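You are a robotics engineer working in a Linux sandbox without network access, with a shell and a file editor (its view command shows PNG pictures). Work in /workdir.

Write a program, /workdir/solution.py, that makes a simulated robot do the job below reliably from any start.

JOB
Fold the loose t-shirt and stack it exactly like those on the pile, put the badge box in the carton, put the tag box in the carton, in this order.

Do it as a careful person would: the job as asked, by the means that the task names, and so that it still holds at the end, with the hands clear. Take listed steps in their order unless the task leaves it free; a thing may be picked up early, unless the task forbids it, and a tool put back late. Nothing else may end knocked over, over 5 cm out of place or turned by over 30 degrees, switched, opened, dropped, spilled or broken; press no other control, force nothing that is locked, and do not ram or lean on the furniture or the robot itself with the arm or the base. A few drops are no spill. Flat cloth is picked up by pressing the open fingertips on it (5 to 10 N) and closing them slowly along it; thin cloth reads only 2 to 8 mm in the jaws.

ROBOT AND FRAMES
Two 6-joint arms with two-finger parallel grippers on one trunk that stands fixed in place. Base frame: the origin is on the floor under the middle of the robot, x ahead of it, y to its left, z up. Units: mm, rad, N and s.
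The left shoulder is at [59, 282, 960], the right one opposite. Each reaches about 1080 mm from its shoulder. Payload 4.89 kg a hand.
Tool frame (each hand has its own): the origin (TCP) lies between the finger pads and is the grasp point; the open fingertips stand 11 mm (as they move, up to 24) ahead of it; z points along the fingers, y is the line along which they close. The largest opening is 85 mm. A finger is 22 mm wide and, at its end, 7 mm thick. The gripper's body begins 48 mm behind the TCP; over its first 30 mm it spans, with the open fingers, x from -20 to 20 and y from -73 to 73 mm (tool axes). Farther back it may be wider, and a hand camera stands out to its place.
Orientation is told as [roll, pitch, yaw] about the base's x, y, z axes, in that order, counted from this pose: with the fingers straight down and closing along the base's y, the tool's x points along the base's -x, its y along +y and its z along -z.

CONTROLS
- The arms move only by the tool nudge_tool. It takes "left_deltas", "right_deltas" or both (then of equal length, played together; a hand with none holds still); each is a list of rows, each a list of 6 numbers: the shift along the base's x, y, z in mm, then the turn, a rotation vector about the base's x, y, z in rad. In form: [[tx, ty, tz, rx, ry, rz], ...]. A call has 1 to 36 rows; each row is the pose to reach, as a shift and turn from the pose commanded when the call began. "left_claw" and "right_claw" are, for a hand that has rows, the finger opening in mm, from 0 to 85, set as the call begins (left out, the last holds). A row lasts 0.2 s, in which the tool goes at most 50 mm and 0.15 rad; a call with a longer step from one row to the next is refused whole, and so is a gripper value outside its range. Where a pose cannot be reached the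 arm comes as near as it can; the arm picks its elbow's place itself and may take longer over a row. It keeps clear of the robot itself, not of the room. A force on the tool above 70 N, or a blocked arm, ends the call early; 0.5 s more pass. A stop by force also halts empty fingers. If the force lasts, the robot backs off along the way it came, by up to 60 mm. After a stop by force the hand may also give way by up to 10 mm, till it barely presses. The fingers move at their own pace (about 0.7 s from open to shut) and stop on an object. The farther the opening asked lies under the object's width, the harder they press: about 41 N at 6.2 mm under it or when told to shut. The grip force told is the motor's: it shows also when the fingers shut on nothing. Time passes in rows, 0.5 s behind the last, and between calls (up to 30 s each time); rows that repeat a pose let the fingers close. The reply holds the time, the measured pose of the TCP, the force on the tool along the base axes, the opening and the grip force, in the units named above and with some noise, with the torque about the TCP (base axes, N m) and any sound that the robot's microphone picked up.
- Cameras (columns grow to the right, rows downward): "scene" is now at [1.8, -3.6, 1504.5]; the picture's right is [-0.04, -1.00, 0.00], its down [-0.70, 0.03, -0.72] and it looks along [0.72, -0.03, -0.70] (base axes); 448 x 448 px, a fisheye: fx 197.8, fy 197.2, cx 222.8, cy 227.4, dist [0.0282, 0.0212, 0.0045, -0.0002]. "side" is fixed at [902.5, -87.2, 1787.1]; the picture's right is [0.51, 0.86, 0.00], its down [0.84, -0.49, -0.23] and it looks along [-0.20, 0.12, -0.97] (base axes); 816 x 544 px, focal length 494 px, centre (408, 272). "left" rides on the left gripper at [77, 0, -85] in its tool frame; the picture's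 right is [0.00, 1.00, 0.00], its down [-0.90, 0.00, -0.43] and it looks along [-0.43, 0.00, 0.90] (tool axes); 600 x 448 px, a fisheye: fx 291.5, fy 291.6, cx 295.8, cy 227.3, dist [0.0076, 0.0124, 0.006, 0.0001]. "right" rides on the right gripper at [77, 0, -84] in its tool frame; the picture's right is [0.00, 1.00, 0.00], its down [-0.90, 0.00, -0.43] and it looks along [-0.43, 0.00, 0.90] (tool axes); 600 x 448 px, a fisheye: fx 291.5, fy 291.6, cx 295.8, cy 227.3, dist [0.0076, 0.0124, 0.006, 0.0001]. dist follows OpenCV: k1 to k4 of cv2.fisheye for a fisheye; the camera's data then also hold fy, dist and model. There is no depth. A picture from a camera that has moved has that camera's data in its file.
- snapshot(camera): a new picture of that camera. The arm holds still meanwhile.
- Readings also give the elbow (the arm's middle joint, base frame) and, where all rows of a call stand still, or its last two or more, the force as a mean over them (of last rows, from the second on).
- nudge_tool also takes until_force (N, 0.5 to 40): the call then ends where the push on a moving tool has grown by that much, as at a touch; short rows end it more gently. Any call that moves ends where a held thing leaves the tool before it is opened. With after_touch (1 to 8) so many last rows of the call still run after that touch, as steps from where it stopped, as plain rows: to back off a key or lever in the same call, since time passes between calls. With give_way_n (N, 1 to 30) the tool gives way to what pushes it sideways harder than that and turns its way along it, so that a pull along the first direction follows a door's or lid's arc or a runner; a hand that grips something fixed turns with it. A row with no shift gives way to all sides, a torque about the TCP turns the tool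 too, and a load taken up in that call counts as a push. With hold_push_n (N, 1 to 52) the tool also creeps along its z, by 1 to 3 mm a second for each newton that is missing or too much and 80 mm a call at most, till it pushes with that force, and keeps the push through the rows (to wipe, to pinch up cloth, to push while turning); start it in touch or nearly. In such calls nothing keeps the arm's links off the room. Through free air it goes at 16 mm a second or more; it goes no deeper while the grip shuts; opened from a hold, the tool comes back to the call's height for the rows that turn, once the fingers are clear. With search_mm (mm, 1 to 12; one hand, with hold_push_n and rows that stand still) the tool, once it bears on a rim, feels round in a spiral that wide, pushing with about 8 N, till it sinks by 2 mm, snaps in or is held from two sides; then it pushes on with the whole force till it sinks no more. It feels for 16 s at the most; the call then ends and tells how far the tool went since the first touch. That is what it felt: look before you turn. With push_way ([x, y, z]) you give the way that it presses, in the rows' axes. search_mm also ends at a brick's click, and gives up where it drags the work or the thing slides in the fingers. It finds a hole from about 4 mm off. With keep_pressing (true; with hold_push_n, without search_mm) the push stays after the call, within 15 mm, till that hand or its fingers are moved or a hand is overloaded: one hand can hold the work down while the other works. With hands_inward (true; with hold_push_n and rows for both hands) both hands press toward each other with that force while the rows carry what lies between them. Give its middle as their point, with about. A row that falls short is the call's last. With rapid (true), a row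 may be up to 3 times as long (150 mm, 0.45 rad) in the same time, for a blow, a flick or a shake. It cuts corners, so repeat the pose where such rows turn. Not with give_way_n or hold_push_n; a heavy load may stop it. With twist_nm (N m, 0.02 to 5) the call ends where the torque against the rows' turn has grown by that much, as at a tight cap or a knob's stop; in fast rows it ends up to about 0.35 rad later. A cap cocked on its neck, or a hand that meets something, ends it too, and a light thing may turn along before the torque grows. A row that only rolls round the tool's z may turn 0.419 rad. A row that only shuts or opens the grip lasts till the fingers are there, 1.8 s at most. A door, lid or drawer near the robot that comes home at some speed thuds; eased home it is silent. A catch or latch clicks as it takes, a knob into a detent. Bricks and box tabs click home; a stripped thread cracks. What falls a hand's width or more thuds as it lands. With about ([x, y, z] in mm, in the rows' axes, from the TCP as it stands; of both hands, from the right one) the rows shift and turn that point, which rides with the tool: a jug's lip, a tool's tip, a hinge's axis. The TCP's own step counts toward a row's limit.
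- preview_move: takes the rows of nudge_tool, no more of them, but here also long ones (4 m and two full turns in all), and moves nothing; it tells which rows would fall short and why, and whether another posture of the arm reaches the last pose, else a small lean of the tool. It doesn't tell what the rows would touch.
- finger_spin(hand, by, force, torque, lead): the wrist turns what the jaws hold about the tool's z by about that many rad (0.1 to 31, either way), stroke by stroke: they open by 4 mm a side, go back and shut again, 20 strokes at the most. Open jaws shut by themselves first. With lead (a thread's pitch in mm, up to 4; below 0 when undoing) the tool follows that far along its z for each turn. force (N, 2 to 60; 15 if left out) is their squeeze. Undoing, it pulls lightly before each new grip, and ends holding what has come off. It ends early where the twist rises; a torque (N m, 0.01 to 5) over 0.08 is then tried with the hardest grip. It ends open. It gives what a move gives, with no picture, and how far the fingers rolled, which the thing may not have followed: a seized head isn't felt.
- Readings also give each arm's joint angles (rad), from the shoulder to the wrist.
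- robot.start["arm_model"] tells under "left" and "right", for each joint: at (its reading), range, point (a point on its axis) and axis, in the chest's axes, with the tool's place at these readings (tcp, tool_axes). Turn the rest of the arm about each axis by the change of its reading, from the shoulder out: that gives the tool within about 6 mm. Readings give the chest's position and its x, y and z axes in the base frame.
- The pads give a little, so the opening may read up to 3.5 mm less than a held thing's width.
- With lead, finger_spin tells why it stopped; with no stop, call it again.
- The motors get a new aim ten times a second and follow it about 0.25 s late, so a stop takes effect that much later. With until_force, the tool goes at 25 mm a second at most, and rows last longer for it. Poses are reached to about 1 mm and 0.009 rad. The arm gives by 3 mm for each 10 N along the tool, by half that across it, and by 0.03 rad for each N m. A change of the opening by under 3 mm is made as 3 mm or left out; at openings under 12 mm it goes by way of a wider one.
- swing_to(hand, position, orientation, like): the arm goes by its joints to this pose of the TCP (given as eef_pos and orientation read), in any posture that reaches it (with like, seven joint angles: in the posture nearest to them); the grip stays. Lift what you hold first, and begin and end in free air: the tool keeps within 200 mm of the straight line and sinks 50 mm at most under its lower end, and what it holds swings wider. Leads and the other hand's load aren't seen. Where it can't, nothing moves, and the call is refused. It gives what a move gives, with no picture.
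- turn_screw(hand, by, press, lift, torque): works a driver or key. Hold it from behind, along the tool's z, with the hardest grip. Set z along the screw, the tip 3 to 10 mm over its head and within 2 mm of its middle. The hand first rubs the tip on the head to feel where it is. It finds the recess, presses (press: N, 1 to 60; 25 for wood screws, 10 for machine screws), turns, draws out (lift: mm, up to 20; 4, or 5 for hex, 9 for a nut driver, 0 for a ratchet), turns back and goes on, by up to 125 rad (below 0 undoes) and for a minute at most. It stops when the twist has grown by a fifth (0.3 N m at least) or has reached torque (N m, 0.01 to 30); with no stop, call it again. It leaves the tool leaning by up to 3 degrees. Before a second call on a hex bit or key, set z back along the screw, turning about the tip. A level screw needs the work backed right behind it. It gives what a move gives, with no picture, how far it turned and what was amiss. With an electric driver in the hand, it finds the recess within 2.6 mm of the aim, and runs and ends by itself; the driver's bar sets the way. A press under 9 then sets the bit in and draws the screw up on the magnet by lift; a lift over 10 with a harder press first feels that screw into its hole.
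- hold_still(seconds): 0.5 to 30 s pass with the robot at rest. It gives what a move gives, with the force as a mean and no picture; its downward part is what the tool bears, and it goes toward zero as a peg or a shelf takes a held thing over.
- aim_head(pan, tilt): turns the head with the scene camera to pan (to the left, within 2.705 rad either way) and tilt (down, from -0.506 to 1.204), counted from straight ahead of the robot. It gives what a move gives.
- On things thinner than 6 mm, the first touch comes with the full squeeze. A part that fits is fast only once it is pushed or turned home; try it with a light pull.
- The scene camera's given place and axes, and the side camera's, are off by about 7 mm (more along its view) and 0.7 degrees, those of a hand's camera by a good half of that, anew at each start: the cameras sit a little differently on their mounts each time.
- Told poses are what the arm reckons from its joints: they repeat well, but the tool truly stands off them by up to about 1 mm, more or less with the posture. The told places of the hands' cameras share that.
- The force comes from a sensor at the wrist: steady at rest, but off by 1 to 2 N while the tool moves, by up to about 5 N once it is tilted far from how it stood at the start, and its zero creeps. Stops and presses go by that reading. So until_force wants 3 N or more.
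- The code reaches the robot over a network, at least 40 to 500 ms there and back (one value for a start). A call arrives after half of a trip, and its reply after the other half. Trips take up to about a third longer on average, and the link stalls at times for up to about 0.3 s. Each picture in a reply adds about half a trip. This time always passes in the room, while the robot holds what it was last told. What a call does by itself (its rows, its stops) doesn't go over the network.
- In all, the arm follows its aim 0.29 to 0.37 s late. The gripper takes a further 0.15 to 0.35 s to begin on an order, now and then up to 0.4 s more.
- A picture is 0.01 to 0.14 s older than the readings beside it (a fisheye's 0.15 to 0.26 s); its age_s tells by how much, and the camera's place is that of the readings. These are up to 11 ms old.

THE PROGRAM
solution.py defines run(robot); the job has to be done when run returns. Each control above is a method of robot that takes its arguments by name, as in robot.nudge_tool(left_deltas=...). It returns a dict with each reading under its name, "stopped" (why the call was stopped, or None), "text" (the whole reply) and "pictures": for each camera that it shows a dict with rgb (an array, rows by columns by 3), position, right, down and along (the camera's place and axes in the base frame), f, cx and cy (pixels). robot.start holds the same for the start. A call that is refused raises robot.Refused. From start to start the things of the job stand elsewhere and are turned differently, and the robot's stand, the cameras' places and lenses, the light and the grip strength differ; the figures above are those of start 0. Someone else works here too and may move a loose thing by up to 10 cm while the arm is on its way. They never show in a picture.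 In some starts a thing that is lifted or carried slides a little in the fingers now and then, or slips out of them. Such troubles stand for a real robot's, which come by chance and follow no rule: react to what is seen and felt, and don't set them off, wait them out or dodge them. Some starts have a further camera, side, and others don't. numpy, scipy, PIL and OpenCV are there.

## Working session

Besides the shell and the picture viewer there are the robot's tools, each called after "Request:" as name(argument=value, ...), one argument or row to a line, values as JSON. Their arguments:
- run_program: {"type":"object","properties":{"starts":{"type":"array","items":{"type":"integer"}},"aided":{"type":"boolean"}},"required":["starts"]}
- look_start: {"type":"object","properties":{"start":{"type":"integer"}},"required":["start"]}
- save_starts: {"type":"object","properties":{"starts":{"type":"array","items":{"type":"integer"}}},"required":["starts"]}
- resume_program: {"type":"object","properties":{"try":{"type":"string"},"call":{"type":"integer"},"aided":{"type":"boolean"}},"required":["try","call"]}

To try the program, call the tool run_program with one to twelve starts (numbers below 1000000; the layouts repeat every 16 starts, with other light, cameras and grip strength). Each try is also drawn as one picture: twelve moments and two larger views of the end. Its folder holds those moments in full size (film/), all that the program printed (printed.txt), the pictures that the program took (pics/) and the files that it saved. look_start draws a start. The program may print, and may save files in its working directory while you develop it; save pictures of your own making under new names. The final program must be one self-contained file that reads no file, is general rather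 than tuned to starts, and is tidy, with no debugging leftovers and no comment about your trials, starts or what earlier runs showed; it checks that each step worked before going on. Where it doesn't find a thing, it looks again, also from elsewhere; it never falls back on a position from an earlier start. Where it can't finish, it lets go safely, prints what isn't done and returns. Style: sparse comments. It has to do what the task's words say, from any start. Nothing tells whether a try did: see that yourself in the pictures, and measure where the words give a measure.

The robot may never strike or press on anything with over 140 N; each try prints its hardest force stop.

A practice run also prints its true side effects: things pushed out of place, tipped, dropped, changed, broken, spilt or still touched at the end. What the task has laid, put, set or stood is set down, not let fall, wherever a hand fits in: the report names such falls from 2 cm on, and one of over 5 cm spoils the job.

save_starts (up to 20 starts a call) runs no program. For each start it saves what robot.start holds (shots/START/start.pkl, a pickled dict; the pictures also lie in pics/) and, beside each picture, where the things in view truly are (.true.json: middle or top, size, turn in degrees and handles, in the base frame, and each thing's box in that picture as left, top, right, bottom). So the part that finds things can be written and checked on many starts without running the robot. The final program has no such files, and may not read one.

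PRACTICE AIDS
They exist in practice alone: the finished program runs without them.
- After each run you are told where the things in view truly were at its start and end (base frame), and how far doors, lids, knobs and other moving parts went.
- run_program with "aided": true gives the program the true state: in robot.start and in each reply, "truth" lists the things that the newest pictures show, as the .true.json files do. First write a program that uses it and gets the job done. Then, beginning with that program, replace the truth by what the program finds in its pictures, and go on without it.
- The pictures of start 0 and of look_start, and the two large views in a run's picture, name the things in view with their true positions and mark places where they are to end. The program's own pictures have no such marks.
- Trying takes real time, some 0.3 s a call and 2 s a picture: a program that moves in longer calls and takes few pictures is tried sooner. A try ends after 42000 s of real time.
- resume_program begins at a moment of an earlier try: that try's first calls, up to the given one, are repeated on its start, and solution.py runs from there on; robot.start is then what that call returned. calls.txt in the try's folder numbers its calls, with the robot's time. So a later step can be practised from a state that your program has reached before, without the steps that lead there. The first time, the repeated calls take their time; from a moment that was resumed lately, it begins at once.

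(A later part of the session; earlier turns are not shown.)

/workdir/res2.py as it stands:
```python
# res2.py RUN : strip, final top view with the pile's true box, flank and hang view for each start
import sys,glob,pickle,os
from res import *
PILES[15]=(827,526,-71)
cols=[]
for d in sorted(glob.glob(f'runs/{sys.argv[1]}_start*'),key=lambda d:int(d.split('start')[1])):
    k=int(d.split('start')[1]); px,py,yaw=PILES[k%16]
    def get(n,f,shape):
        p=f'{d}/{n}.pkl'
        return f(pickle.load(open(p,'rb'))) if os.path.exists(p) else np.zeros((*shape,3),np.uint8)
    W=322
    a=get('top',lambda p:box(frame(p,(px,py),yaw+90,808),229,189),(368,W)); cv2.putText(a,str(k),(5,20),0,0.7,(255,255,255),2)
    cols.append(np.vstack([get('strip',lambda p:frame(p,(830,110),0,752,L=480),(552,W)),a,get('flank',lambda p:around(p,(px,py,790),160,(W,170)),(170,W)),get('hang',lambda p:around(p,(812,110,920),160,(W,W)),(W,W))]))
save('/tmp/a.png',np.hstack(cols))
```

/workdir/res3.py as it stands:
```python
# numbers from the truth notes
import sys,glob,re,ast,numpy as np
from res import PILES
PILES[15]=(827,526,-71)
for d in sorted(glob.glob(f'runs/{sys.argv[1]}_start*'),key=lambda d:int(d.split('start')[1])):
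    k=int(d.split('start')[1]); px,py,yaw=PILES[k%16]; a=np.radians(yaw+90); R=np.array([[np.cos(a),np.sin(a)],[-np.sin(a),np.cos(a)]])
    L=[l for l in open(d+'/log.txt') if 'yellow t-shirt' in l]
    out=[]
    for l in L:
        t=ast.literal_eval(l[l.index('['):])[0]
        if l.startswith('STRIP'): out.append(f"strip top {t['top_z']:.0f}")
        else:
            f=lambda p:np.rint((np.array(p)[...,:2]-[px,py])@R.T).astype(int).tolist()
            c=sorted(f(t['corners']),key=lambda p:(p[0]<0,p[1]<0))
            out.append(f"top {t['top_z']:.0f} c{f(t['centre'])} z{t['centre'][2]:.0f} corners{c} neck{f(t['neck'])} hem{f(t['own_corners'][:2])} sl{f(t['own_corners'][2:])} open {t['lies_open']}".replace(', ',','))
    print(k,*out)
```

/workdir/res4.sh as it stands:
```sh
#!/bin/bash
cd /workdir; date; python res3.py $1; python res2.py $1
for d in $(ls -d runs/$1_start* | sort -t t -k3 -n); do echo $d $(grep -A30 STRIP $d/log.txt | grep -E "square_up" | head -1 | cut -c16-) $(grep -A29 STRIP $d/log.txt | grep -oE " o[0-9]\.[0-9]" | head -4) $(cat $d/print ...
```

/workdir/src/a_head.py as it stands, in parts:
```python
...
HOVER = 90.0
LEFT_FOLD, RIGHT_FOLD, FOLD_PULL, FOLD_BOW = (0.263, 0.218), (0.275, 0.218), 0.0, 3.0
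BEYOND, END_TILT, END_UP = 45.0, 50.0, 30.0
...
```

Request:
run_program(
  starts=[1,3,5,6,11,15],
  aided=true,
)

```text
start 1: the program ran to its end; ended at 90 s after 42 calls; force stops 0; side effects: none; picture: runs/015_start1/film.png
truly, at the start (base frame, mm): yellow t-shirt middle [841.0, 99.0, 747.0], its own corners (two of the hem, then the upper outer ends) [[610.0, 265.0, 747.0], [610.0, -68.0, 747.0], [956.0, -154.0, 748.0], [956.0, 351.0, 748.0]], the middle of its top edge [1044.0, 99.0, 747.0], 100% lying open; badge box middle [713.0, -109.0, 758.0], turned -100.0 degrees; order carton top [953.0, -320.0, 749.0], turned -97.0 degrees; tag box middle [694.0, 301.0, 758.0], turned -111.0 degrees
truly, at the end (base frame, mm): yellow t-shirt middle [909.0, 500.0, 801.0], its own corners (two of the hem, then the upper outer ends) [[979.0, 486.0, 795.0], [980.0, 497.0, 803.0], [981.0, 532.0, 800.0], [955.0, 430.0, 804.0]], the middle of its top edge [1017.0, 468.0, 792.0], 26% lying open; badge box middle [713.0, -109.0, 758.0], turned -100.0 degrees; order carton top [953.0, -320.0, 749.0], turned -97.0 degrees; tag box middle [694.0, 301.0, 758.0], turned -111.0 degrees; folded yellow t-shirt middle [912.0, 499.0, 776.0], turned -106.0 degrees; folded yellow t-shirt middle [910.0, 502.0, 755.0], turned -108.0 degrees; carton middle [953.0, -320.0, 767.0], turned -97.0 degrees

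start 3: the program ran to its end; ended at 91 s after 42 calls; force stops 0; side effects: none; picture: runs/015_start3/film.png
truly, at the start (base frame, mm): yellow t-shirt middle [841.0, 99.0, 747.0], its own corners (two of the hem, then the upper outer ends) [[610.0, 265.0, 747.0], [610.0, -68.0, 747.0], [956.0, -154.0, 748.0], [956.0, 351.0, 748.0]], the middle of its top edge [1044.0, 99.0, 747.0], 100% lying open; badge box middle [742.0, -192.0, 758.0], turned -100.0 degrees; order carton top [882.0, -335.0, 749.0], turned -119.0 degrees; tag box middle [669.0, 331.0, 758.0], turned -75.0 degrees; carton middle [882.0, -335.0, 767.0], turned -119.0 degrees; folded yellow t-shirt middle [881.0, 532.0, 776.0], turned -106.0 degrees; folded yellow t-shirt middle [880.0, 536.0, 755.0], turned -109.0 degrees
truly, at the end (base frame, mm): yellow t-shirt middle [876.0, 529.0, 801.0], its own corners (two of the hem, then the upper outer ends) [[950.0, 507.0, 791.0], [953.0, 507.0, 805.0], [941.0, 559.0, 803.0], [911.0, 454.0, 801.0]], the middle of its top edge [979.0, 493.0, 788.0], 26% lying open; badge box middle [742.0, -192.0, 758.0], turned -100.0 degrees; order carton top [882.0, -335.0, 749.0], turned -119.0 degrees; tag box middle [669.0, 331.0, 758.0], turned -75.0 degrees; folded yellow t-shirt middle [881.0, 532.0, 776.0], turned -106.0 degrees; folded yellow t-shirt middle [880.0, 536.0, 755.0], turned -109.0 degrees; carton middle [882.0, -335.0, 767.0], turned -119.0 degrees

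start 5: the program ran to its end; ended at 99 s after 42 calls; force stops 0; side effects: none; picture: runs/015_start5/film.png
truly, at the start (base frame, mm): yellow t-shirt middle [841.0, 99.0, 747.0], its own corners (two of the hem, then the upper outer ends) [[610.0, 265.0, 747.0], [610.0, -68.0, 747.0], [956.0, -154.0, 748.0], [956.0, 351.0, 748.0]], the middle of its top edge [1044.0, 99.0, 747.0], 100% lying open; badge box middle [807.0, -151.0, 758.0], turned -84.0 degrees; order carton top [954.0, -313.0, 749.0], turned -110.0 degrees; tag box middle [722.0, 304.0, 758.0], turned -60.0 degrees; folded yellow t-shirt middle [770.0, 505.0, 776.0], turned -69.0 degrees; folded yellow t-shirt middle [768.0, 510.0, 755.0], turned -72.0 degrees
truly, at the end (base frame, mm): yellow t-shirt middle [766.0, 504.0, 803.0], its own corners (two of the hem, then the upper outer ends) [[826.0, 545.0, 804.0], [832.0, 521.0, 796.0], [830.0, 534.0, 804.0], [846.0, 475.0, 807.0]], the middle of its top edge [877.0, 538.0, 788.0], 27% lying open; badge box middle [807.0, -151.0, 758.0], turned -84.0 degrees; order carton top [954.0, -313.0, 749.0], turned -110.0 degrees; tag box middle [722.0, 304.0, 758.0], turned -60.0 degrees; folded yellow t-shirt middle [770.0, 505.0, 776.0], turned -69.0 degrees; folded yellow t-shirt middle [768.0, 510.0, 755.0], turned -72.0 degrees; carton middle [954.0, -313.0, 767.0], turned -110.0 degrees

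start 6: the program ran to its end; ended at 98 s after 42 calls; force stops 0; side effects: none; picture: runs/015_start6/film.png
truly, at the start (base frame, mm): yellow t-shirt middle [841.0, 99.0, 747.0], its own corners (two of the hem, then the upper outer ends) [[610.0, 265.0, 747.0], [610.0, -68.0, 747.0], [956.0, -154.0, 748.0], [956.0, 351.0, 748.0]], the middle of its top edge [1044.0, 99.0, 747.0], 100% lying open; badge box middle [801.0, -201.0, 758.0], turned -69.0 degrees; order carton top [965.0, -288.0, 749.0], turned -54.0 degrees; tag box middle [846.0, 347.0, 758.0], turned -110.0 degrees; folded yellow t-shirt middle [800.0, 522.0, 776.0], turned -87.0 degrees; folded yellow t-shirt middle [800.0, 527.0, 755.0], turned -89.0 degrees
truly, at the end (base frame, mm): yellow t-shirt middle [795.0, 521.0, 803.0], its own corners (two of the hem, then the upper outer ends) [[867.0, 525.0, 798.0], [867.0, 537.0, 805.0], [838.0, 560.0, 809.0], [859.0, 462.0, 804.0]], the middle of its top edge [904.0, 530.0, 788.0], 26% lying open; badge box middle [801.0, -201.0, 758.0], turned -69.0 degrees; order carton top [965.0, -288.0, 749.0], turned -54.0 degrees; tag box middle [846.0, 347.0, 758.0], turned -110.0 degrees; folded yellow t-shirt middle [800.0, 522.0, 776.0], turned -87.0 degrees; folded yellow t-shirt middle [800.0, 527.0, 755.0], turned -89.0 degrees

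start 11: the program ran to its end; ended at 88 s after 42 calls; force stops 0; side effects: none; picture: runs/015_start11/film.png
truly, at the start (base frame, mm): yellow t-shirt middle [841.0, 99.0, 747.0], its own corners (two of the hem, then the upper outer ends) [[610.0, 265.0, 747.0], [610.0, -68.0, 747.0], [956.0, -154.0, 748.0], [956.0, 351.0, 748.0]], the middle of its top edge [1044.0, 99.0, 747.0], 100% lying open; badge box middle [761.0, -112.0, 758.0], turned -86.0 degrees; order carton top [946.0, -258.0, 749.0], turned -93.0 degrees; tag box middle [710.0, 345.0, 758.0], turned -109.0 degrees; folded yellow t-shirt middle [816.0, 511.0, 776.0], turned -85.0 degrees; folded yellow t-shirt middle [816.0, 517.0, 755.0], turned -88.0 degrees; carton middle [946.0, -258.0, 767.0], turned -93.0 degrees
truly, at the end (base frame, mm): yellow t-shirt middle [814.0, 511.0, 803.0], its own corners (two of the hem, then the upper outer ends) [[866.0, 527.0, 799.0], [872.0, 522.0, 802.0], [862.0, 555.0, 803.0], [883.0, 460.0, 806.0]], the middle of its top edge [931.0, 511.0, 786.0], 27% lying open; badge box middle [761.0, -112.0, 758.0], turned -86.0 degrees; order carton top [946.0, -258.0, 749.0], turned -93.0 degrees; tag box middle [710.0, 345.0, 758.0], turned -109.0 degrees; folded yellow t-shirt middle [816.0, 511.0, 776.0], turned -85.0 degrees; folded yellow t-shirt middle [816.0, 517.0, 755.0], turned -88.0 degrees

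start 15: the program ran to its end; ended at 98 s after 42 calls; force stops 0; side effects: none; picture: runs/015_start15/film.png
truly, at the start (base frame, mm): yellow t-shirt middle [841.0, 99.0, 747.0], its own corners (two of the hem, then the upper outer ends) [[610.0, 265.0, 747.0], [610.0, -68.0, 747.0], [956.0, -154.0, 748.0], [956.0, 351.0, 748.0]], the middle of its top edge [1044.0, 99.0, 747.0], 100% lying open; badge box middle [850.0, -162.0, 758.0], turned -92.0 degrees; order carton top [871.0, -343.0, 749.0], turned -75.0 degrees; tag box middle [682.0, 312.0, 758.0], turned -71.0 degrees; carton middle [871.0, -343.0, 767.0], turned -75.0 degrees
truly, at the end (base frame, mm): yellow t-shirt middle [821.0, 526.0, 801.0], its own corners (two of the hem, then the upper outer ends) [[890.0, 561.0, 791.0], [890.0, 561.0, 797.0], [859.0, 596.0, 799.0], [893.0, 480.0, 808.0]], the middle of its top edge [927.0, 565.0, 788.0], 26% lying open; badge box middle [850.0, -162.0, 758.0], turned -92.0 degrees; order carton top [871.0, -343.0, 749.0], turned -75.0 degrees; tag box middle [682.0, 312.0, 758.0], turned -71.0 degrees; folded yellow t-shirt middle [827.0, 526.0, 776.0], turned -71.0 degrees; folded yellow t-shirt middle [825.0, 532.0, 755.0], turned -74.0 degrees; carton middle [871.0, -343.0, 767.0], turned -75.0 degrees
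```

```bash
cd /workdir && ./res4.sh 015
```

```text
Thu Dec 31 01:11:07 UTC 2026
1 strip top 773 top 820 c[-3,0] z801 corners[[104,92],[104,-97],[-106,78],[-101,-76]] neck[109,-1] hem[[68,6],[66,17]] sl[[57,51],[60,-54]] open 0.26
3 strip top 767 top 824 c[-4,-4] z801 corners[[105,81],[95,-109],[-87,81],[-109,-74]] neck[105,-10] hem[[73,-5],[76,-4]] sl[[50,42],[50,-67]] open 0.26
5 strip top 769 top 825 c[-4,0] z803 corners[[111,90],[114,-80],[-102,77],[-103,-77]] neck[112,-8] hem[[67,17],[64,-7]] sl[[66,6],[60,-55]] open 0.27
6 strip top 768 top 827 c[-5,-1] z803 corners[[97,91],[108,-87],[-103,78],[-93,-85]] neck[104,3] hem[[67,-1],[68,11]] sl[[40,36],[56,-63]] open 0.26
11 strip top 768 top 824 c[-2,0] z803 corners[[112,88],[108,-97],[-103,77],[-105,-81]] neck[115,-10] hem[[51,12],[57,6]] sl[[50,40],[62,-57]] open 0.27
15 strip top 770 top 820 c[-6,2] z801 corners[[104,91],[105,-92],[-109,77],[-101,-76]] neck[107,4] hem[[71,13],[71,13]] sl[[53,56],[47,-65]] open 0.26
runs/015_start1 B([827.2, 110.2, 751.3],-1.0,[444.0, 162.0, 0.0]) o7.1 o6.8 o6.5 o6.0
runs/015_start3 B([825.7, 106.0, 751.3],1.1,[441.0, 161.0, 0.0]) o7.1 o6.8 o6.8 o6.8
runs/015_start5 B([826.0, 113.9, 751.0],-0.6,[443.0, 164.0, 0.0]) o7.2 o6.8 o6.8 o6.5
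runs/015_start6 B([824.5, 107.2, 751.7],0.6,[438.0, 158.0, 0.0]) o6.4 o6.4 o6.4 o6.4
runs/015_start11 B([823.1, 113.3, 751.0],-0.4,[440.0, 162.0, 0.0]) o7.8 o7.0 o7.0 o6.7
runs/015_start15 B([826.6, 115.2, 750.9],-0.2,[442.0, 157.0, 0.0]) o7.2 o6.8 o6.8 o6.8
```

View /tmp/a.png

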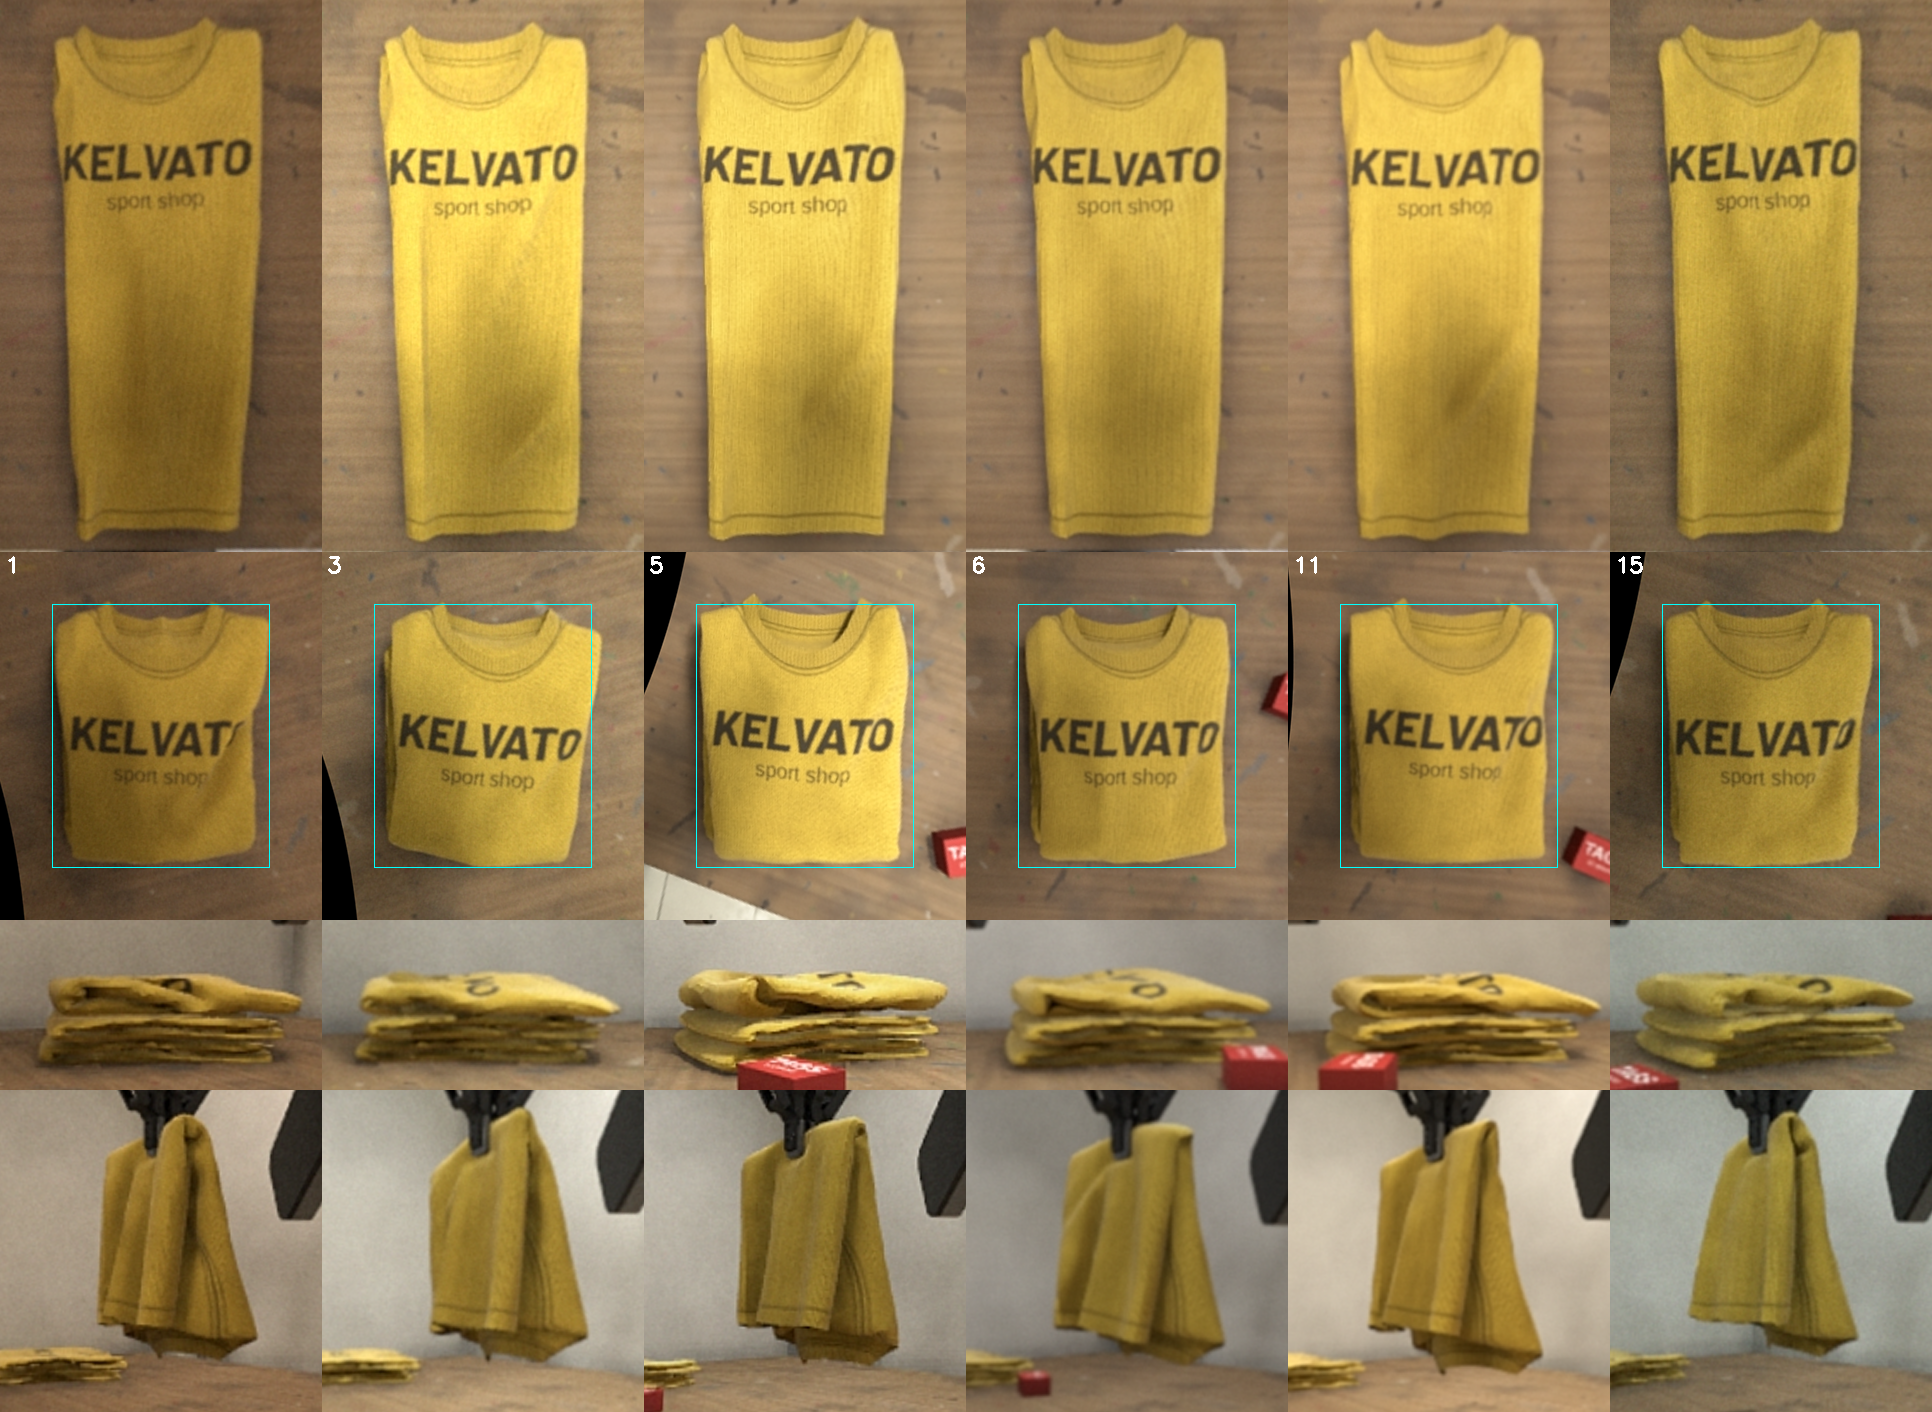

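```bash
cd /workdir
sed -i 's/(0.263, 0.218), (0.275, 0.218), 0.0, 3.0/(0.259, 0.233), (0.273, 0.23), 0.0, 3.0/' src/a_head.py
ls runs/010_start41/pics | grep png | tr '\n' ' '; grep -nE "lined_up|bring|find_carton" runs/010_start41/log.txt | cut -c1-110 | head -30; cat mont.py
```

```text
000_left.png 000_right.png 000_scene.png 000_side.png 002_left.png 003_right.png 006_left.png 007_right.png 009_left.png 010_right.png 023_left.png 026_left.png 028_left.png 036_right.png 044_left.png 047_left.png 049_right.png 050_left.png 055_left.png 059_right.png 062_left.png 066_right.png 068_right.png 074_right.png 077_right.png 079_right.png 082_right.png 084_right.png 086_right.png 089_right.png 091_right.png 099_right.png 102_right.png 104_right.png 110_right.png 113_right.png 115_right.png 117_right.png 120_right.png 122_right.png 129_right.png 132_right.png 134_right.png 137_left.png 140_left.png 142_left.png 152_left.png 157_right.png 159_right.png 165_right.png 167_right.png 174_right.png 177_right.png 42:   > find_carton B([967.1, -306.2, 744.6],3.4,[170.0, 130.0, 45.0])
45:   > find_carton B([960.9, -295.4, 744.6],2.5,[170.0, 130.0, 45.0])
60:[ 118.7  1470] bring      r:[990.0, -293.7, 839.5] F[-0.1, -0.2, 0.2] o37.6 g8.6  
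62:   > find_carton None
63:[ 121.8  1478] lined_up   r:[990.0, -293.7, 919.0] F[-0.2, 0.3, -1.2] o37.6 g8.7  
64:   > find_carton B([926.4, -296.9, 744.6],2.5,[170.0, 130.0, 45.0])
66:[ 125.0  1488] bring      r:[955.8, -294.9, 839.4] F[0.5, 0.5, -0.5] o37.6 g8.7  
68:   > find_carton None
69:[ 128.2  1496] lined_up   r:[956.3, -294.9, 919.5] F[-0.1, 0.3, -1.0] o37.6 g7.9  
70:   > find_carton B([959.3, -295.3, 744.6],2.6,[170.0, 130.0, 45.0])
72:[ 131.4  1506] bring      r:[994.6, -293.1, 839.0] F[-0.4, 0.3, -0.8] o37.6 g8.0  
74:   > find_carton None
75:[ 134.4  1515] lined_up   r:[995.1, -293.2, 919.3] F[-0.8, 0.4, -0.4] o37.6 g8.6  
76:   > find_carton B([947.0, -296.1, 744.6],2.5,[170.0, 130.0, 45.0])
78:[ 137.6  1524] bring      r:[982.7, -293.9, 839.2] F[-0.4, -0.3, 0.1] o37.6 g8.4  
80:   > find_carton None
81:[ 140.7  1533] lined_up   r:[983.2, -294.0, 919.2] F[-0.3, -0.1, -0.4] o37.6 g8.5  
82:   > find_carton B([959.3, -295.1, 744.6],2.7,[170.0, 130.0, 45.0])
84:[ 146.2  1548] bring      r:[717.4, 49.1, 839.2] F[-0.4, 0.1, -0.6] o37.6 g8.3  
86:   > bring True
101:[ 169.6  1602] bring      r:[988.6, -294.2, 838.6] F[-0.3, 0.4, -0.7] o37.6 g9.6  
103:   > find_carton None
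104:[ 172.7  1615] lined_up   r:[988.8, -294.2, 918.8] F[-0.1, 0.4, -1.3] o37.6 g9.5  
105:   > find_carton B([925.3, -296.8, 744.6],2.6,[170.0, 130.0, 45.0])
107:[ 175.9  1626] bring      r:[961.0, -296.1, 838.5] F[0.0, 0.4, 0.2] o37.6 g9.1  
109:   > find_carton None
110:[ 178.9  1638] lined_up   r:[961.0, -295.8, 919.0] F[-0.4, 0.1, -1.3] o37.6 g8.7  
111:   > find_carton B([957.6, -295.3, 744.6],2.7,[170.0, 130.0, 45.0])
113:[ 182.1  1651] bring      r:[986.8, -294.3, 838.4] F[-0.7, -0.7, 0.1] o37.6 g9.8  
115:   > find_carton None
import sys,cv2,numpy as np
out=sys.argv[1]; cols=int(sys.argv[2]); fs=sys.argv[3:]
W,H=600,448
ims=[]
for f in fs:
    im=cv2.imread(f)
    if 'scene' in f: im=im[110:300,95:350]
    s=min(W/im.shape[1],H/im.shape[0]); im=cv2.resize(im,None,fx=s,fy=s,interpolation=cv2.INTER_CUBIC if s>1 else cv2.INTER_AREA)
    c=np.zeros((H,W,3),np.uint8); c[:im.shape[0],:im.shape[1]]=im[:H,:W]
    cv2.putText(c,f.split('/')[-1][:-4],(5,18),0,0.6,(255,255,0),2); ims.append(c)
while len(ims)%cols: ims.append(np.zeros((H,W,3),np.uint8))
cv2.imwrite(out,np.vstack([np.hstack(ims[i:i+cols]) for i in range(0,len(ims),cols)]))
```

```bash
cd /workdir && wc -l src/*.py && cat src/a_head.py src/b_view.py
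```

```text
   64 src/a_head.py
  121 src/b_view.py
  183 src/c_find.py
   87 src/d_arms.py
  385 src/e_job.py
  840 total
"""Fold the loose t-shirt onto its pile, then put the badge box and the tag box in the carton."""
from itertools import chain, combinations, product

import cv2
import numpy as np
from scipy.optimize import least_squares, minimize
from scipy.spatial.transform import Rotation as Rot

HANDS = ("left", "right")
UP = np.array([0.0, 0.0, 1.0])
DOWN = Rot.from_matrix(np.diag([-1.0, 1.0, -1.0]))
AREA = (450.0, 1350.0, -560.0, 760.0)
BOXES = {"badge box": "blue", "tag box": "red"}
BOX_SIZE = (52.0, 38.0, 26.0)
CARTON_SIZE = (170.0, 130.0, 45.0)
CARTON_WALL = 4.0
HAND_LENGTH, WRIST_LINK, FINGERTIP = 242.0, 100.0, 24.0
HOVER = 90.0
LEFT_FOLD, RIGHT_FOLD, FOLD_PULL, FOLD_BOW = (0.259, 0.233), (0.273, 0.23), 0.0, 3.0
BEYOND, END_TILT, END_UP = 45.0, 50.0, 30.0
HALF_FOLD_BIAS, PINCH_ASIDE, RIDGE = 15.0, 0.0, 10.0
PINCH_FORCE, MIDDLE_OPENING = 9.0, 70.0


class Trouble(Exception):
    pass


def heading(angle):
    a = np.radians(angle)
    return np.array([np.cos(a), np.sin(a), 0.0])


def rot(yaw=0.0, tilt=0.0, towards=0.0):
    """Fingers down, turned by yaw, then leant so that they point a little towards a heading (degrees)."""
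    lean = Rot.from_rotvec(-np.radians(tilt) * heading(towards + 90))
    return lean * Rot.from_euler("z", yaw, degrees=True) * DOWN


def wrap(angle, period=360.0):
    return (angle + period / 2) % period - period / 2


class Block:
    """An upright cuboid: the middle of its foot, the heading of its length, and length, width, height."""

    def __init__(self, foot, angle, size):
        self.foot, self.angle, self.size = np.array(foot, float), float(angle), np.array(size, float)
        self.u, self.v = heading(angle), heading(angle + 90)

    def at(self, along=0.0, across=0.0, up=0.0):
        return self.foot + along * self.u + across * self.v + up * UP

    def local(self, points):
        return (points - self.foot) @ np.array([self.u, self.v, UP]).T

    def corners(self):
        return np.array([self.at(*(self.size * k)) for k in product((-0.5, 0.5), (-0.5, 0.5), (0, 1))])

    def gap(self, points):
        beyond = np.abs(self.local(points) - self.size[2] / 2 * UP) - self.size / 2
        return np.linalg.norm(np.maximum(beyond, 0), axis=-1).min()


class View:
    """A hand camera's picture; mount corrects the camera's told place by a shift and a turn in its own axes."""

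    def __init__(self, hand, picture, mounts):
        self.hand, self.picture, self.mounts = hand, picture, mounts
        self.rgb = np.asarray(picture["rgb"], np.uint8)
        self.told = np.array([picture[k] for k in ("right", "down", "along")], float)

    def pose(self, mount=None):
        m = self.mounts[self.hand] if mount is None else mount
        return self.picture["position"] + m[:3] @ self.told, Rot.from_rotvec(m[3:]).as_matrix() @ self.told

    def local(self, points):
        origin, axes = self.pose()
        return (points - origin) @ axes.T

    def pixels(self, points):
        q, p = self.local(points), self.picture
        r = np.hypot(q[..., 0], q[..., 1]) + 1e-9
        t = np.arctan2(r, q[..., 2])
        t = t * (1 + sum(k * t ** (2 * i + 2) for i, k in enumerate(p["dist"])))
        return np.stack([p["cx"] + p["f"] * t * q[..., 0] / r, p["cy"] + p["fy"] * t * q[..., 1] / r], -1)

    def sample(self, points):
        uv = self.pixels(points).astype(np.float32)
        return cv2.remap(self.rgb, uv[..., 0], uv[..., 1], cv2.INTER_CUBIC)


class Plane:
    """A level grid of points: columns run along a heading, rows to the left of it."""

    def __init__(self, middle, length, width, pitch=1.0, angle=0.0):
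        self.pitch, self.u, self.v = pitch, heading(angle), heading(angle + 90)
        self.origin = np.asarray(middle, float) - length / 2 * self.u - width / 2 * self.v
        self.points = self.place(np.dstack(np.meshgrid(np.arange(length / pitch), np.arange(width / pitch))))

    @classmethod
    def whole(cls, z, pitch):
        x0, x1, y0, y1 = AREA
        return cls([(x0 + x1) / 2, (y0 + y1) / 2, z], x1 - x0, y1 - y0, pitch)

    def place(self, cells):
        cells = np.asarray(cells, float) * self.pitch
        return self.origin + cells[..., :1] * self.u + cells[..., 1:] * self.v


def coloured(rgb, colour):
    r, g, b = cv2.split(cv2.GaussianBlur(rgb.astype(np.float32), (0, 0), 1.0))
    if colour == "blue":
        return (np.minimum(b - r, 1.5 * (b - g)) > 22).astype(np.uint8)
    if colour == "red":
        return (np.minimum(r + b - 2 * g, r - b) > 38).astype(np.uint8)
    yellow = g - 0.4 * r - 0.6 * b
    wood = yellow[(r > b + 15) & (g > 40)]
    if wood.size < 100:
        return np.zeros(r.shape, np.uint8)
    low, high = np.percentile(wood, (20, 97))
    return (yellow > low + max(14.0, 0.45 * (high - low))).astype(np.uint8)


def blobs(mask, clean=3):
    """Outlines of the mask's patches, largest first."""
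    mask = cv2.morphologyEx(mask, cv2.MORPH_OPEN, np.ones((clean, clean), np.uint8))
    found = cv2.findContours(mask, cv2.RETR_EXTERNAL, cv2.CHAIN_APPROX_NONE)[0]
    return sorted((c[:, 0] for c in found), key=cv2.contourArea, reverse=True)


def filled(outline, shape):
    return cv2.fillPoly(np.zeros(shape[:2], np.uint8), [outline], 1)


def detail(rgb):
    grey = np.log(rgb.astype(np.float32).mean(2) + 8)
    return cv2.GaussianBlur(grey, (0, 0), 1.2) - cv2.GaussianBlur(grey, (0, 0), 6)


def rough_height(views):
    """The height at which the pictures agree best on what the table looks like."""
    def agreement(z):
        points = Plane([850, 100, z], 500, 900, 3).points
        marks = [detail(view.sample(points)) for view in views]
        marks = [m / np.sqrt(cv2.GaussianBlur(m * m, (0, 0), 8) + 1e-5) for m in marks]
        return sum(np.mean(a * b) for a, b in combinations(marks, 2))
    return max(np.arange(620.0, 880.0, 4.0), key=agreement)


def calibrate(views, z):
    """Fits both cameras' mounts and the table's height to marks that several pictures show."""
    plane = Plane.whole(z, 1.25)
    flat = [np.clip(128 + 500 * detail(v.sample(plane.points)), 0, 255).astype(np.uint8) for v in views]
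    pairs = []
    for i, j in combinations(range(len(views)), 2):
        steep = np.all([np.linalg.norm(plane.points - views[k].pose()[0], axis=2) < 620 for k in (i, j)], 0)
        a = cv2.goodFeaturesToTrack(flat[i], 250, 0.003, 14, mask=steep.astype(np.uint8), blockSize=9)
        if a is None:
            continue
        b = cv2.calcOpticalFlowPyrLK(flat[i], flat[j], a, None, winSize=(25, 25), maxLevel=2)[0]
        back = cv2.calcOpticalFlowPyrLK(flat[j], flat[i], b, None, winSize=(25, 25), maxLevel=2)[0]
        good = (np.linalg.norm(back - a, axis=2) < 0.3) & (np.linalg.norm(b - a, axis=2) < 20)
        if good.sum() >= 8:
            pairs.append([(views[k], views[k].local(plane.place(c[good]))) for k, c in ((i, a), (j, b))])
    if len(pairs) < 4:
        return z
    scale = np.tile([4.0] * 3 + [0.007] * 3, 2)

    def hit(view, rays, p):
        origin, axes = view.pose((p[:12] * scale).reshape(2, 6)[HANDS.index(view.hand)])
        rays = rays @ axes
        return origin[:2] + rays[:, :2] * ((z + p[12] - origin[2]) / rays[:, 2:])

    def gaps(p):
        return np.concatenate([(hit(*a, p) - hit(*b, p)).ravel() for a, b in pairs])

    p = np.zeros(13)
    for soft in (4.0, 1.5, 0.7, 0.7):
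        weight = np.repeat(1 / (1 + (gaps(p).reshape(-1, 2) ** 2).sum(1) / soft ** 2), 2)
        p = least_squares(lambda q: np.concatenate([gaps(q) * weight, 2 * q[:12]]), p).x
    views[0].mounts.update(zip(HANDS, (p[:12] * scale).reshape(2, 6)))
    return z + p[12]
```

```bash
cd /workdir && cat src/c_find.py src/d_arms.py
```

```text
def cloth_at(view, plane):
    """The filled patch of cloth in the middle of a plane."""
    mask = cv2.morphologyEx(coloured(view.sample(plane.points), "yellow"), cv2.MORPH_CLOSE, np.ones((7, 7), np.uint8))
    middle = (mask.shape[1] / 2, mask.shape[0] / 2)
    for outline in blobs(mask, 5):
        if cv2.pointPolygonTest(outline, middle, False) >= 0:
            return filled(outline, mask.shape)
    return None


def square_up(view, middle, angle, reach, part):
    """Centres a frame on a piece of cloth by its two sides over a part of its length; gives it with the mask in it."""
    for _ in range(3):
        plane = Plane(middle, 2 * reach, 2 * reach, 1.0, angle)
        mask = cloth_at(view, plane)
        if mask is None:
            return None
        first, last = np.flatnonzero(mask[reach - 70:reach + 70].mean(0) > 0.1)[[0, -1]]
        columns = np.arange(*(first + np.array(part) * (last - first)).astype(int))
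        left, right = mask[reach:, columns].argmin(0), mask[reach - 1::-1, columns].argmin(0)
        centre, along = (left - right - 1) / 2, columns - (first + last) / 2
        keep = np.ones(len(columns), bool)
        for _ in range(3):
            slope, offset = np.polyfit(along[keep], centre[keep], 1)
            miss = np.abs(centre - slope * along - offset)
            keep = miss <= max(1.0, np.percentile(miss, 75))
        middle, angle = plane.place([(first + last) / 2, reach + offset]), angle + np.degrees(np.arctan(slope))
    return Block(middle, angle, [last - first, np.median(left + right), 0]), mask


def find_shirt(view, z):
    """The spread shirt: its body heading from hem to collar, half its span, and how far ahead its shoulders lie."""
    plane = Plane.whole(z, 4)
    outlines = blobs(coloured(view.sample(plane.points), "yellow"))
    if not outlines or cv2.contourArea(outlines[0]) * 16 < 80000:
        return None
    mask = filled(outlines[0], plane.points.shape)
    cells = np.argwhere(mask)[::5, ::-1]
    middle = cells.mean(0)

    def symmetry(angle):
        v = heading(angle + 90)[:2]
        c = np.rint(cells - 2 * np.outer((cells - middle) @ v, v)).astype(int)
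        return mask[c[:, 1].clip(0, mask.shape[0] - 1), c[:, 0].clip(0, mask.shape[1] - 1)].mean()

    angle = max(range(-90, 90), key=symmetry)
    along, across = ((cells - middle) @ heading(angle + k)[:2] for k in (0, 90))
    if np.mean(along * across ** 2) < 0:
        angle += 180
    found = square_up(view, plane.place(middle), angle, 340, (0.05, 0.5))
    if found is None:
        return None
    body, mask = found
    both = mask[340:] & mask[339::-1]
    if 2 * both.sum() < 0.75 * mask.sum() or not 1.0 < body.size[0] / max(body.size[1], 1) < 1.8:
        return None
    shoulder = np.flatnonzero(both[int(0.3 * body.size[1])])[-1] - 340
    return body, np.flatnonzero(both.any(1))[-1], shoulder


def spot_cloth(view, z, apart_from):
    """The middle of the largest patch of cloth that lies apart from a known one."""
    plane = Plane.whole(z, 4)
    for outline in blobs(coloured(view.sample(plane.points), "yellow")):
        middle = plane.place(cv2.minAreaRect(outline)[0])
        if 15000 < cv2.contourArea(outline) * 16 < 110000 and apart_from.gap(middle) > 60:
            return middle
    return None


def top_height(views, middle, table):
    """The height at which two pictures of a patch agree best."""
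    def agreement(z):
        a, b = (detail(v.sample(Plane([*middle[:2], z], 120, 120).points)).ravel() for v in views)
        return np.corrcoef(a, b)[0, 1]
    return max(np.arange(table + 4, table + 160), key=agreement)


def find_folded(view, middle, table, top):
    """A folded shirt or a pile of them, heading to the end where the collar dents the outline."""
    plane = Plane([*middle[:2], top - 8], 460, 460)
    mask = cloth_at(view, plane)
    if mask is None:
        return None
    centre, _, turn = cv2.minAreaRect(cv2.findNonZero(mask))
    cells = np.argwhere(mask)[:, ::-1] - centre

    def dent(angle):
        along, across = cells @ heading(angle)[:2], np.abs(cells @ heading(angle + 90)[:2])
        return np.ptp(along) + 3 * (along[across < 65].max() - along[across < 20].max())

    found = square_up(view, plane.place(centre), max(turn + np.arange(0, 360, 90), key=dent), 230, (0.12, 0.85))
    if found is None or found[1][[0, -1]].any() or found[1][:, [0, -1]].any():
        return None
    block = found[0]
    return Block([*block.foot[:2], table], wrap(block.angle), [*block.size[:2], top - table])


def box_outlines(view, colour, z):
    """Whole outlines of box-sized patches of a colour, cast on the plane at z."""
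    coarse, out = Plane.whole(z, 3), []
    for outline in blobs(coloured(view.sample(coarse.points), colour))[:3]:
        plane = Plane(coarse.place(outline.mean(0)), 200, 200, 0.7)
        fine = [c for c in blobs(coloured(view.sample(plane.points), colour), 5) if cv2.contourArea(c) > 120]
        if fine:
            near = [c for c in fine if np.linalg.norm(c.mean(0) - fine[0].mean(0)) < 60]
            hull = cv2.convexHull(np.vstack(near))[:, 0]
            if 700 < cv2.contourArea(hull) * 0.49 < 14000:
                out.append(plane.place(hull))
    return out


def fit_box(view, outline, floor):
    """Fits the box, standing on any of its faces, to an outline; gives it with the misfit in mm."""
    rays = np.array([heading(a) for a in range(0, 360, 10)]).T
    seen, eye, fits = (outline @ rays).max(0), view.pose()[0], []
    for k, angle in product(range(3), (0, 45, 90, 135)):
        def block(p):
            return Block([p[0], p[1], floor], p[2], np.roll(BOX_SIZE, k))

        def misfit(p):
            corners = block(p).corners()
            cast = eye + (corners - eye) * ((outline[0, 2] - eye[2]) / (corners[:, 2:] - eye[2]))
            return (cast @ rays).max(0) - p[3] - seen

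        p = least_squares(lambda q: np.append(misfit(q), q[3] - 1), [*outline.mean(0)[:2], angle, 1], loss="soft_l1").x
        fits.append((block(p), np.abs(misfit(p)).mean() + 0.3 * abs(p[3] - 1) + 0.7 * (k > 0)))
    return min(fits, key=lambda fit: fit[1])


def find_box(view, colour, floor):
    fits = [fit_box(view, outline, floor) for outline in box_outlines(view, colour, floor + 13)]
    return min((fit for fit in fits if fit[1] < 2.5), key=lambda fit: fit[1], default=(None,))[0]


def cardboard(rgb):
    """The brightness of what is brown; other places are left out."""
    r, g, b = cv2.split(rgb.astype(np.float32))
    brown = (r > 1.1 * b + 4) & (r + b - 2 * g < 32) & (g - 0.4 * r - 0.6 * b < 36)
    return np.where(brown, np.log((r + g + b) / 3 + 8), np.float32("nan"))


def rim(on, inside, outside):
    return np.nan_to_num(np.clip(on - inside, -0.2, 0.2)) + np.nan_to_num(np.clip(on - outside, -0.1, 0.1))


def rim_contrast(view, carton):
    """For each side of the carton, how much brighter its rim is than the wall inside and the ground outside."""
    t, half = np.linspace(-0.9, 0.9, 40)[:, None], carton.size[:2] / 2
    sides = [(carton.u, half[0], carton.v * half[1]), (carton.v, half[1], carton.u * half[0])]
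    lines = [[carton.at(up=carton.size[2]) + sign * (far + k) * out + t * span for k in (-1.5, -6.5, 4)]
             for out, far, span in sides for sign in (1, -1)]
    grey = cardboard(view.sample(np.reshape(lines, (12, 40, 3)))).reshape(4, 3, 40)
    return rim(grey[:, 0], grey[:, 1], grey[:, 2]).mean(1)


def find_carton(view, table):
    """Searches for the carton by the bright rectangle of its rim."""
    whole = Plane.whole(table + CARTON_SIZE[2], 2)
    grey = cardboard(cv2.GaussianBlur(view.sample(whole.points), (0, 0), 0.6))
    size, guesses = int(np.hypot(*grey.shape)), []
    halves = np.rint((np.array(CARTON_SIZE[:2]) - 3) / 4).astype(int)
    for angle in range(0, 180, 3):
        turn = cv2.getRotationMatrix2D((grey.shape[1] / 2, grey.shape[0] / 2), angle, 1)
        turn[:, 2] += (size - grey.shape[1]) / 2, (size - grey.shape[0]) / 2
        g, score = cv2.warpAffine(grey, turn, (size, size), borderValue=np.nan), 0
        for (axis, half, window), sign in product(((1, halves[0], (1, 55)), (0, halves[1], (73, 1))), (1, -1)):
            side = cv2.blur(rim(g, np.roll(g, 3 * sign, axis), np.roll(g, -3 * sign, axis)), window)
            score = score + np.roll(np.minimum(side, 0.15), -sign * half, axis)
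        row, col = np.unravel_index(score.argmax(), score.shape)
        guesses.append((score[row, col], *whole.place(cv2.invertAffineTransform(turn) @ [col, row, 1])[:2], angle))

    def block(p):
        return Block([p[0], p[1], table], wrap(p[2], 180), CARTON_SIZE)

    fits = [minimize(lambda p: -rim_contrast(view, block(p)).sum(), start, method="Nelder-Mead",
                     options={"initial_simplex": np.vstack([start, start + 2 * np.eye(3)]), "xatol": 0.2})
            for start in np.array(sorted(guesses)[-4:])[:, 1:]]
    carton = block(min(fits, key=lambda fit: fit.fun).x)
    contrast = np.sort(rim_contrast(view, carton))
    return carton if contrast.sum() > 0.45 and contrast[1] > 0.06 else None


class Arms:
    """Moves the hands to poses in the base frame; a pose is a position and a rotation."""

    def __init__(self, robot):
        self.robot, self.last = robot, robot.start
        self.model = robot.start["arm_model"]
        self.chest = np.array(robot.start["chest position"], float)
        self.aim = {hand: self.pose(hand) for hand in HANDS}

    def pose(self, hand):
        return np.array(self.last[hand + "_eef_pos"], float), Rot.from_euler("xyz", self.last[hand + "_orientation"]) * DOWN

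    def opening(self, hand):
        return self.last[hand + "_opening"]

    def squeezes(self, hand):
        return self.last[hand + "_gripper_force"] > 3

    def reaches(self, hand, position, turn, margin=12.0):
        joints, axis = np.array(self.model[hand]["point"]), np.array(self.model[hand]["axis"][1])
        span = sum(np.linalg.norm(np.cross(link, axis)) for link in (joints[3] - joints[1], joints[4] - joints[3]))
        fingers = turn.apply(UP)
        wrist = position - HAND_LENGTH * fingers - self.chest - joints[0]
        aside = np.arcsin(min(1.0, abs((joints[5] - joints[0]) @ axis) / np.hypot(*wrist[:2])))
        normal = heading(np.degrees(np.arctan2(wrist[1], wrist[0]) + (aside if hand == "left" else -aside)) + 90)
        link = np.cross(fingers, normal)
        wrist = wrist - WRIST_LINK * link / np.linalg.norm(link)
        return span - np.linalg.norm(np.cross(wrist, normal)) > margin

    def least_tilt(self, hand, position, yaw, towards, least=0):
        for tilt in range(least, 62, 2):
            if self.reaches(hand, position, rot(yaw, tilt, towards)):
                return tilt
        raise Trouble(f"{np.round(position)} is out of the {hand} hand's reach")

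    def play(self, rows, claws=None, pressing=False, **options):
        """One call; tells whether it ran to its end."""
        for hand, poses in rows.items():
            p0, r0 = self.aim[hand]
            options[hand + "_deltas"] = [[*(p - p0).tolist(), *(r * r0.inv()).as_rotvec().tolist()] for p, r in poses]
            if hand in (claws or {}):
                options[hand + "_claw"] = float(claws[hand])
        self.last = self.robot.nudge_tool(**options)
        arrived = not self.last["stopped"]
        for hand, poses in rows.items():
            miss = np.linalg.norm(self.pose(hand)[0] - poses[-1][0])
            lost_aim = self.last["stopped"] or "hold_push_n" in options or (miss > 2 and not pressing)
            self.aim[hand] = self.pose(hand) if lost_aim else poses[-1]
            arrived = arrived and miss < 18
        return arrived

    def follow(self, ways, step=45.0, rest=0, **options):
        """Leads hands together through their poses; a rotation of None keeps the one before."""
        rows = {hand: [self.aim[hand]] for hand in ways}
        for goals in zip(*ways.values()):
            legs = []
            for row, (p, r) in zip(rows.values(), goals):
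                p0, r0 = row[-1]
                legs.append((row, p0, r0, p - p0, np.zeros(3) if r is None else (r * r0.inv()).as_rotvec()))
            count = max(max(np.linalg.norm(leg[3]) / step, np.linalg.norm(leg[4]) / 0.14, 0.5) for leg in legs)
            for row, p0, r0, shift, turn in legs:
                row += [(p0 + t * shift, Rot.from_rotvec(t * turn) * r0) for t in np.linspace(0, 1, int(np.ceil(count)) + 1)[1:]]
        rows = {hand: row[1:] + row[-1:] * rest for hand, row in rows.items()}
        total = len(next(iter(rows.values())))
        return all(self.play({hand: row[i:i + 36] for hand, row in rows.items()}, **options) for i in range(0, total, 36))

    def move(self, ways, **options):
        if not self.follow(ways, **options):
            raise Trouble(f"a move ended early ({self.last['stopped'] or 'out of reach'})")

    def shifted(self, hand, shift):
        return self.aim[hand][0] + shift, None

    def touch_down(self, hand, depth, force=4.0):
        """Lowers a hand till it meets something, by depth at the most."""
        self.follow({hand: [self.shifted(hand, -depth * UP)]}, step=5, until_force=force)
        return bool(self.last["stopped"])

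    def set_claws(self, claws, rows=1, **options):
        self.play({hand: [self.aim[hand]] * rows for hand in claws}, claws, pressing=True, **options)

    def rise(self, z, hands=HANDS):
        for hand in hands:
            if self.aim[hand][0][2] < z - 5:
                self.follow({hand: [self.shifted(hand, (z - self.aim[hand][0][2]) * UP)]})
```

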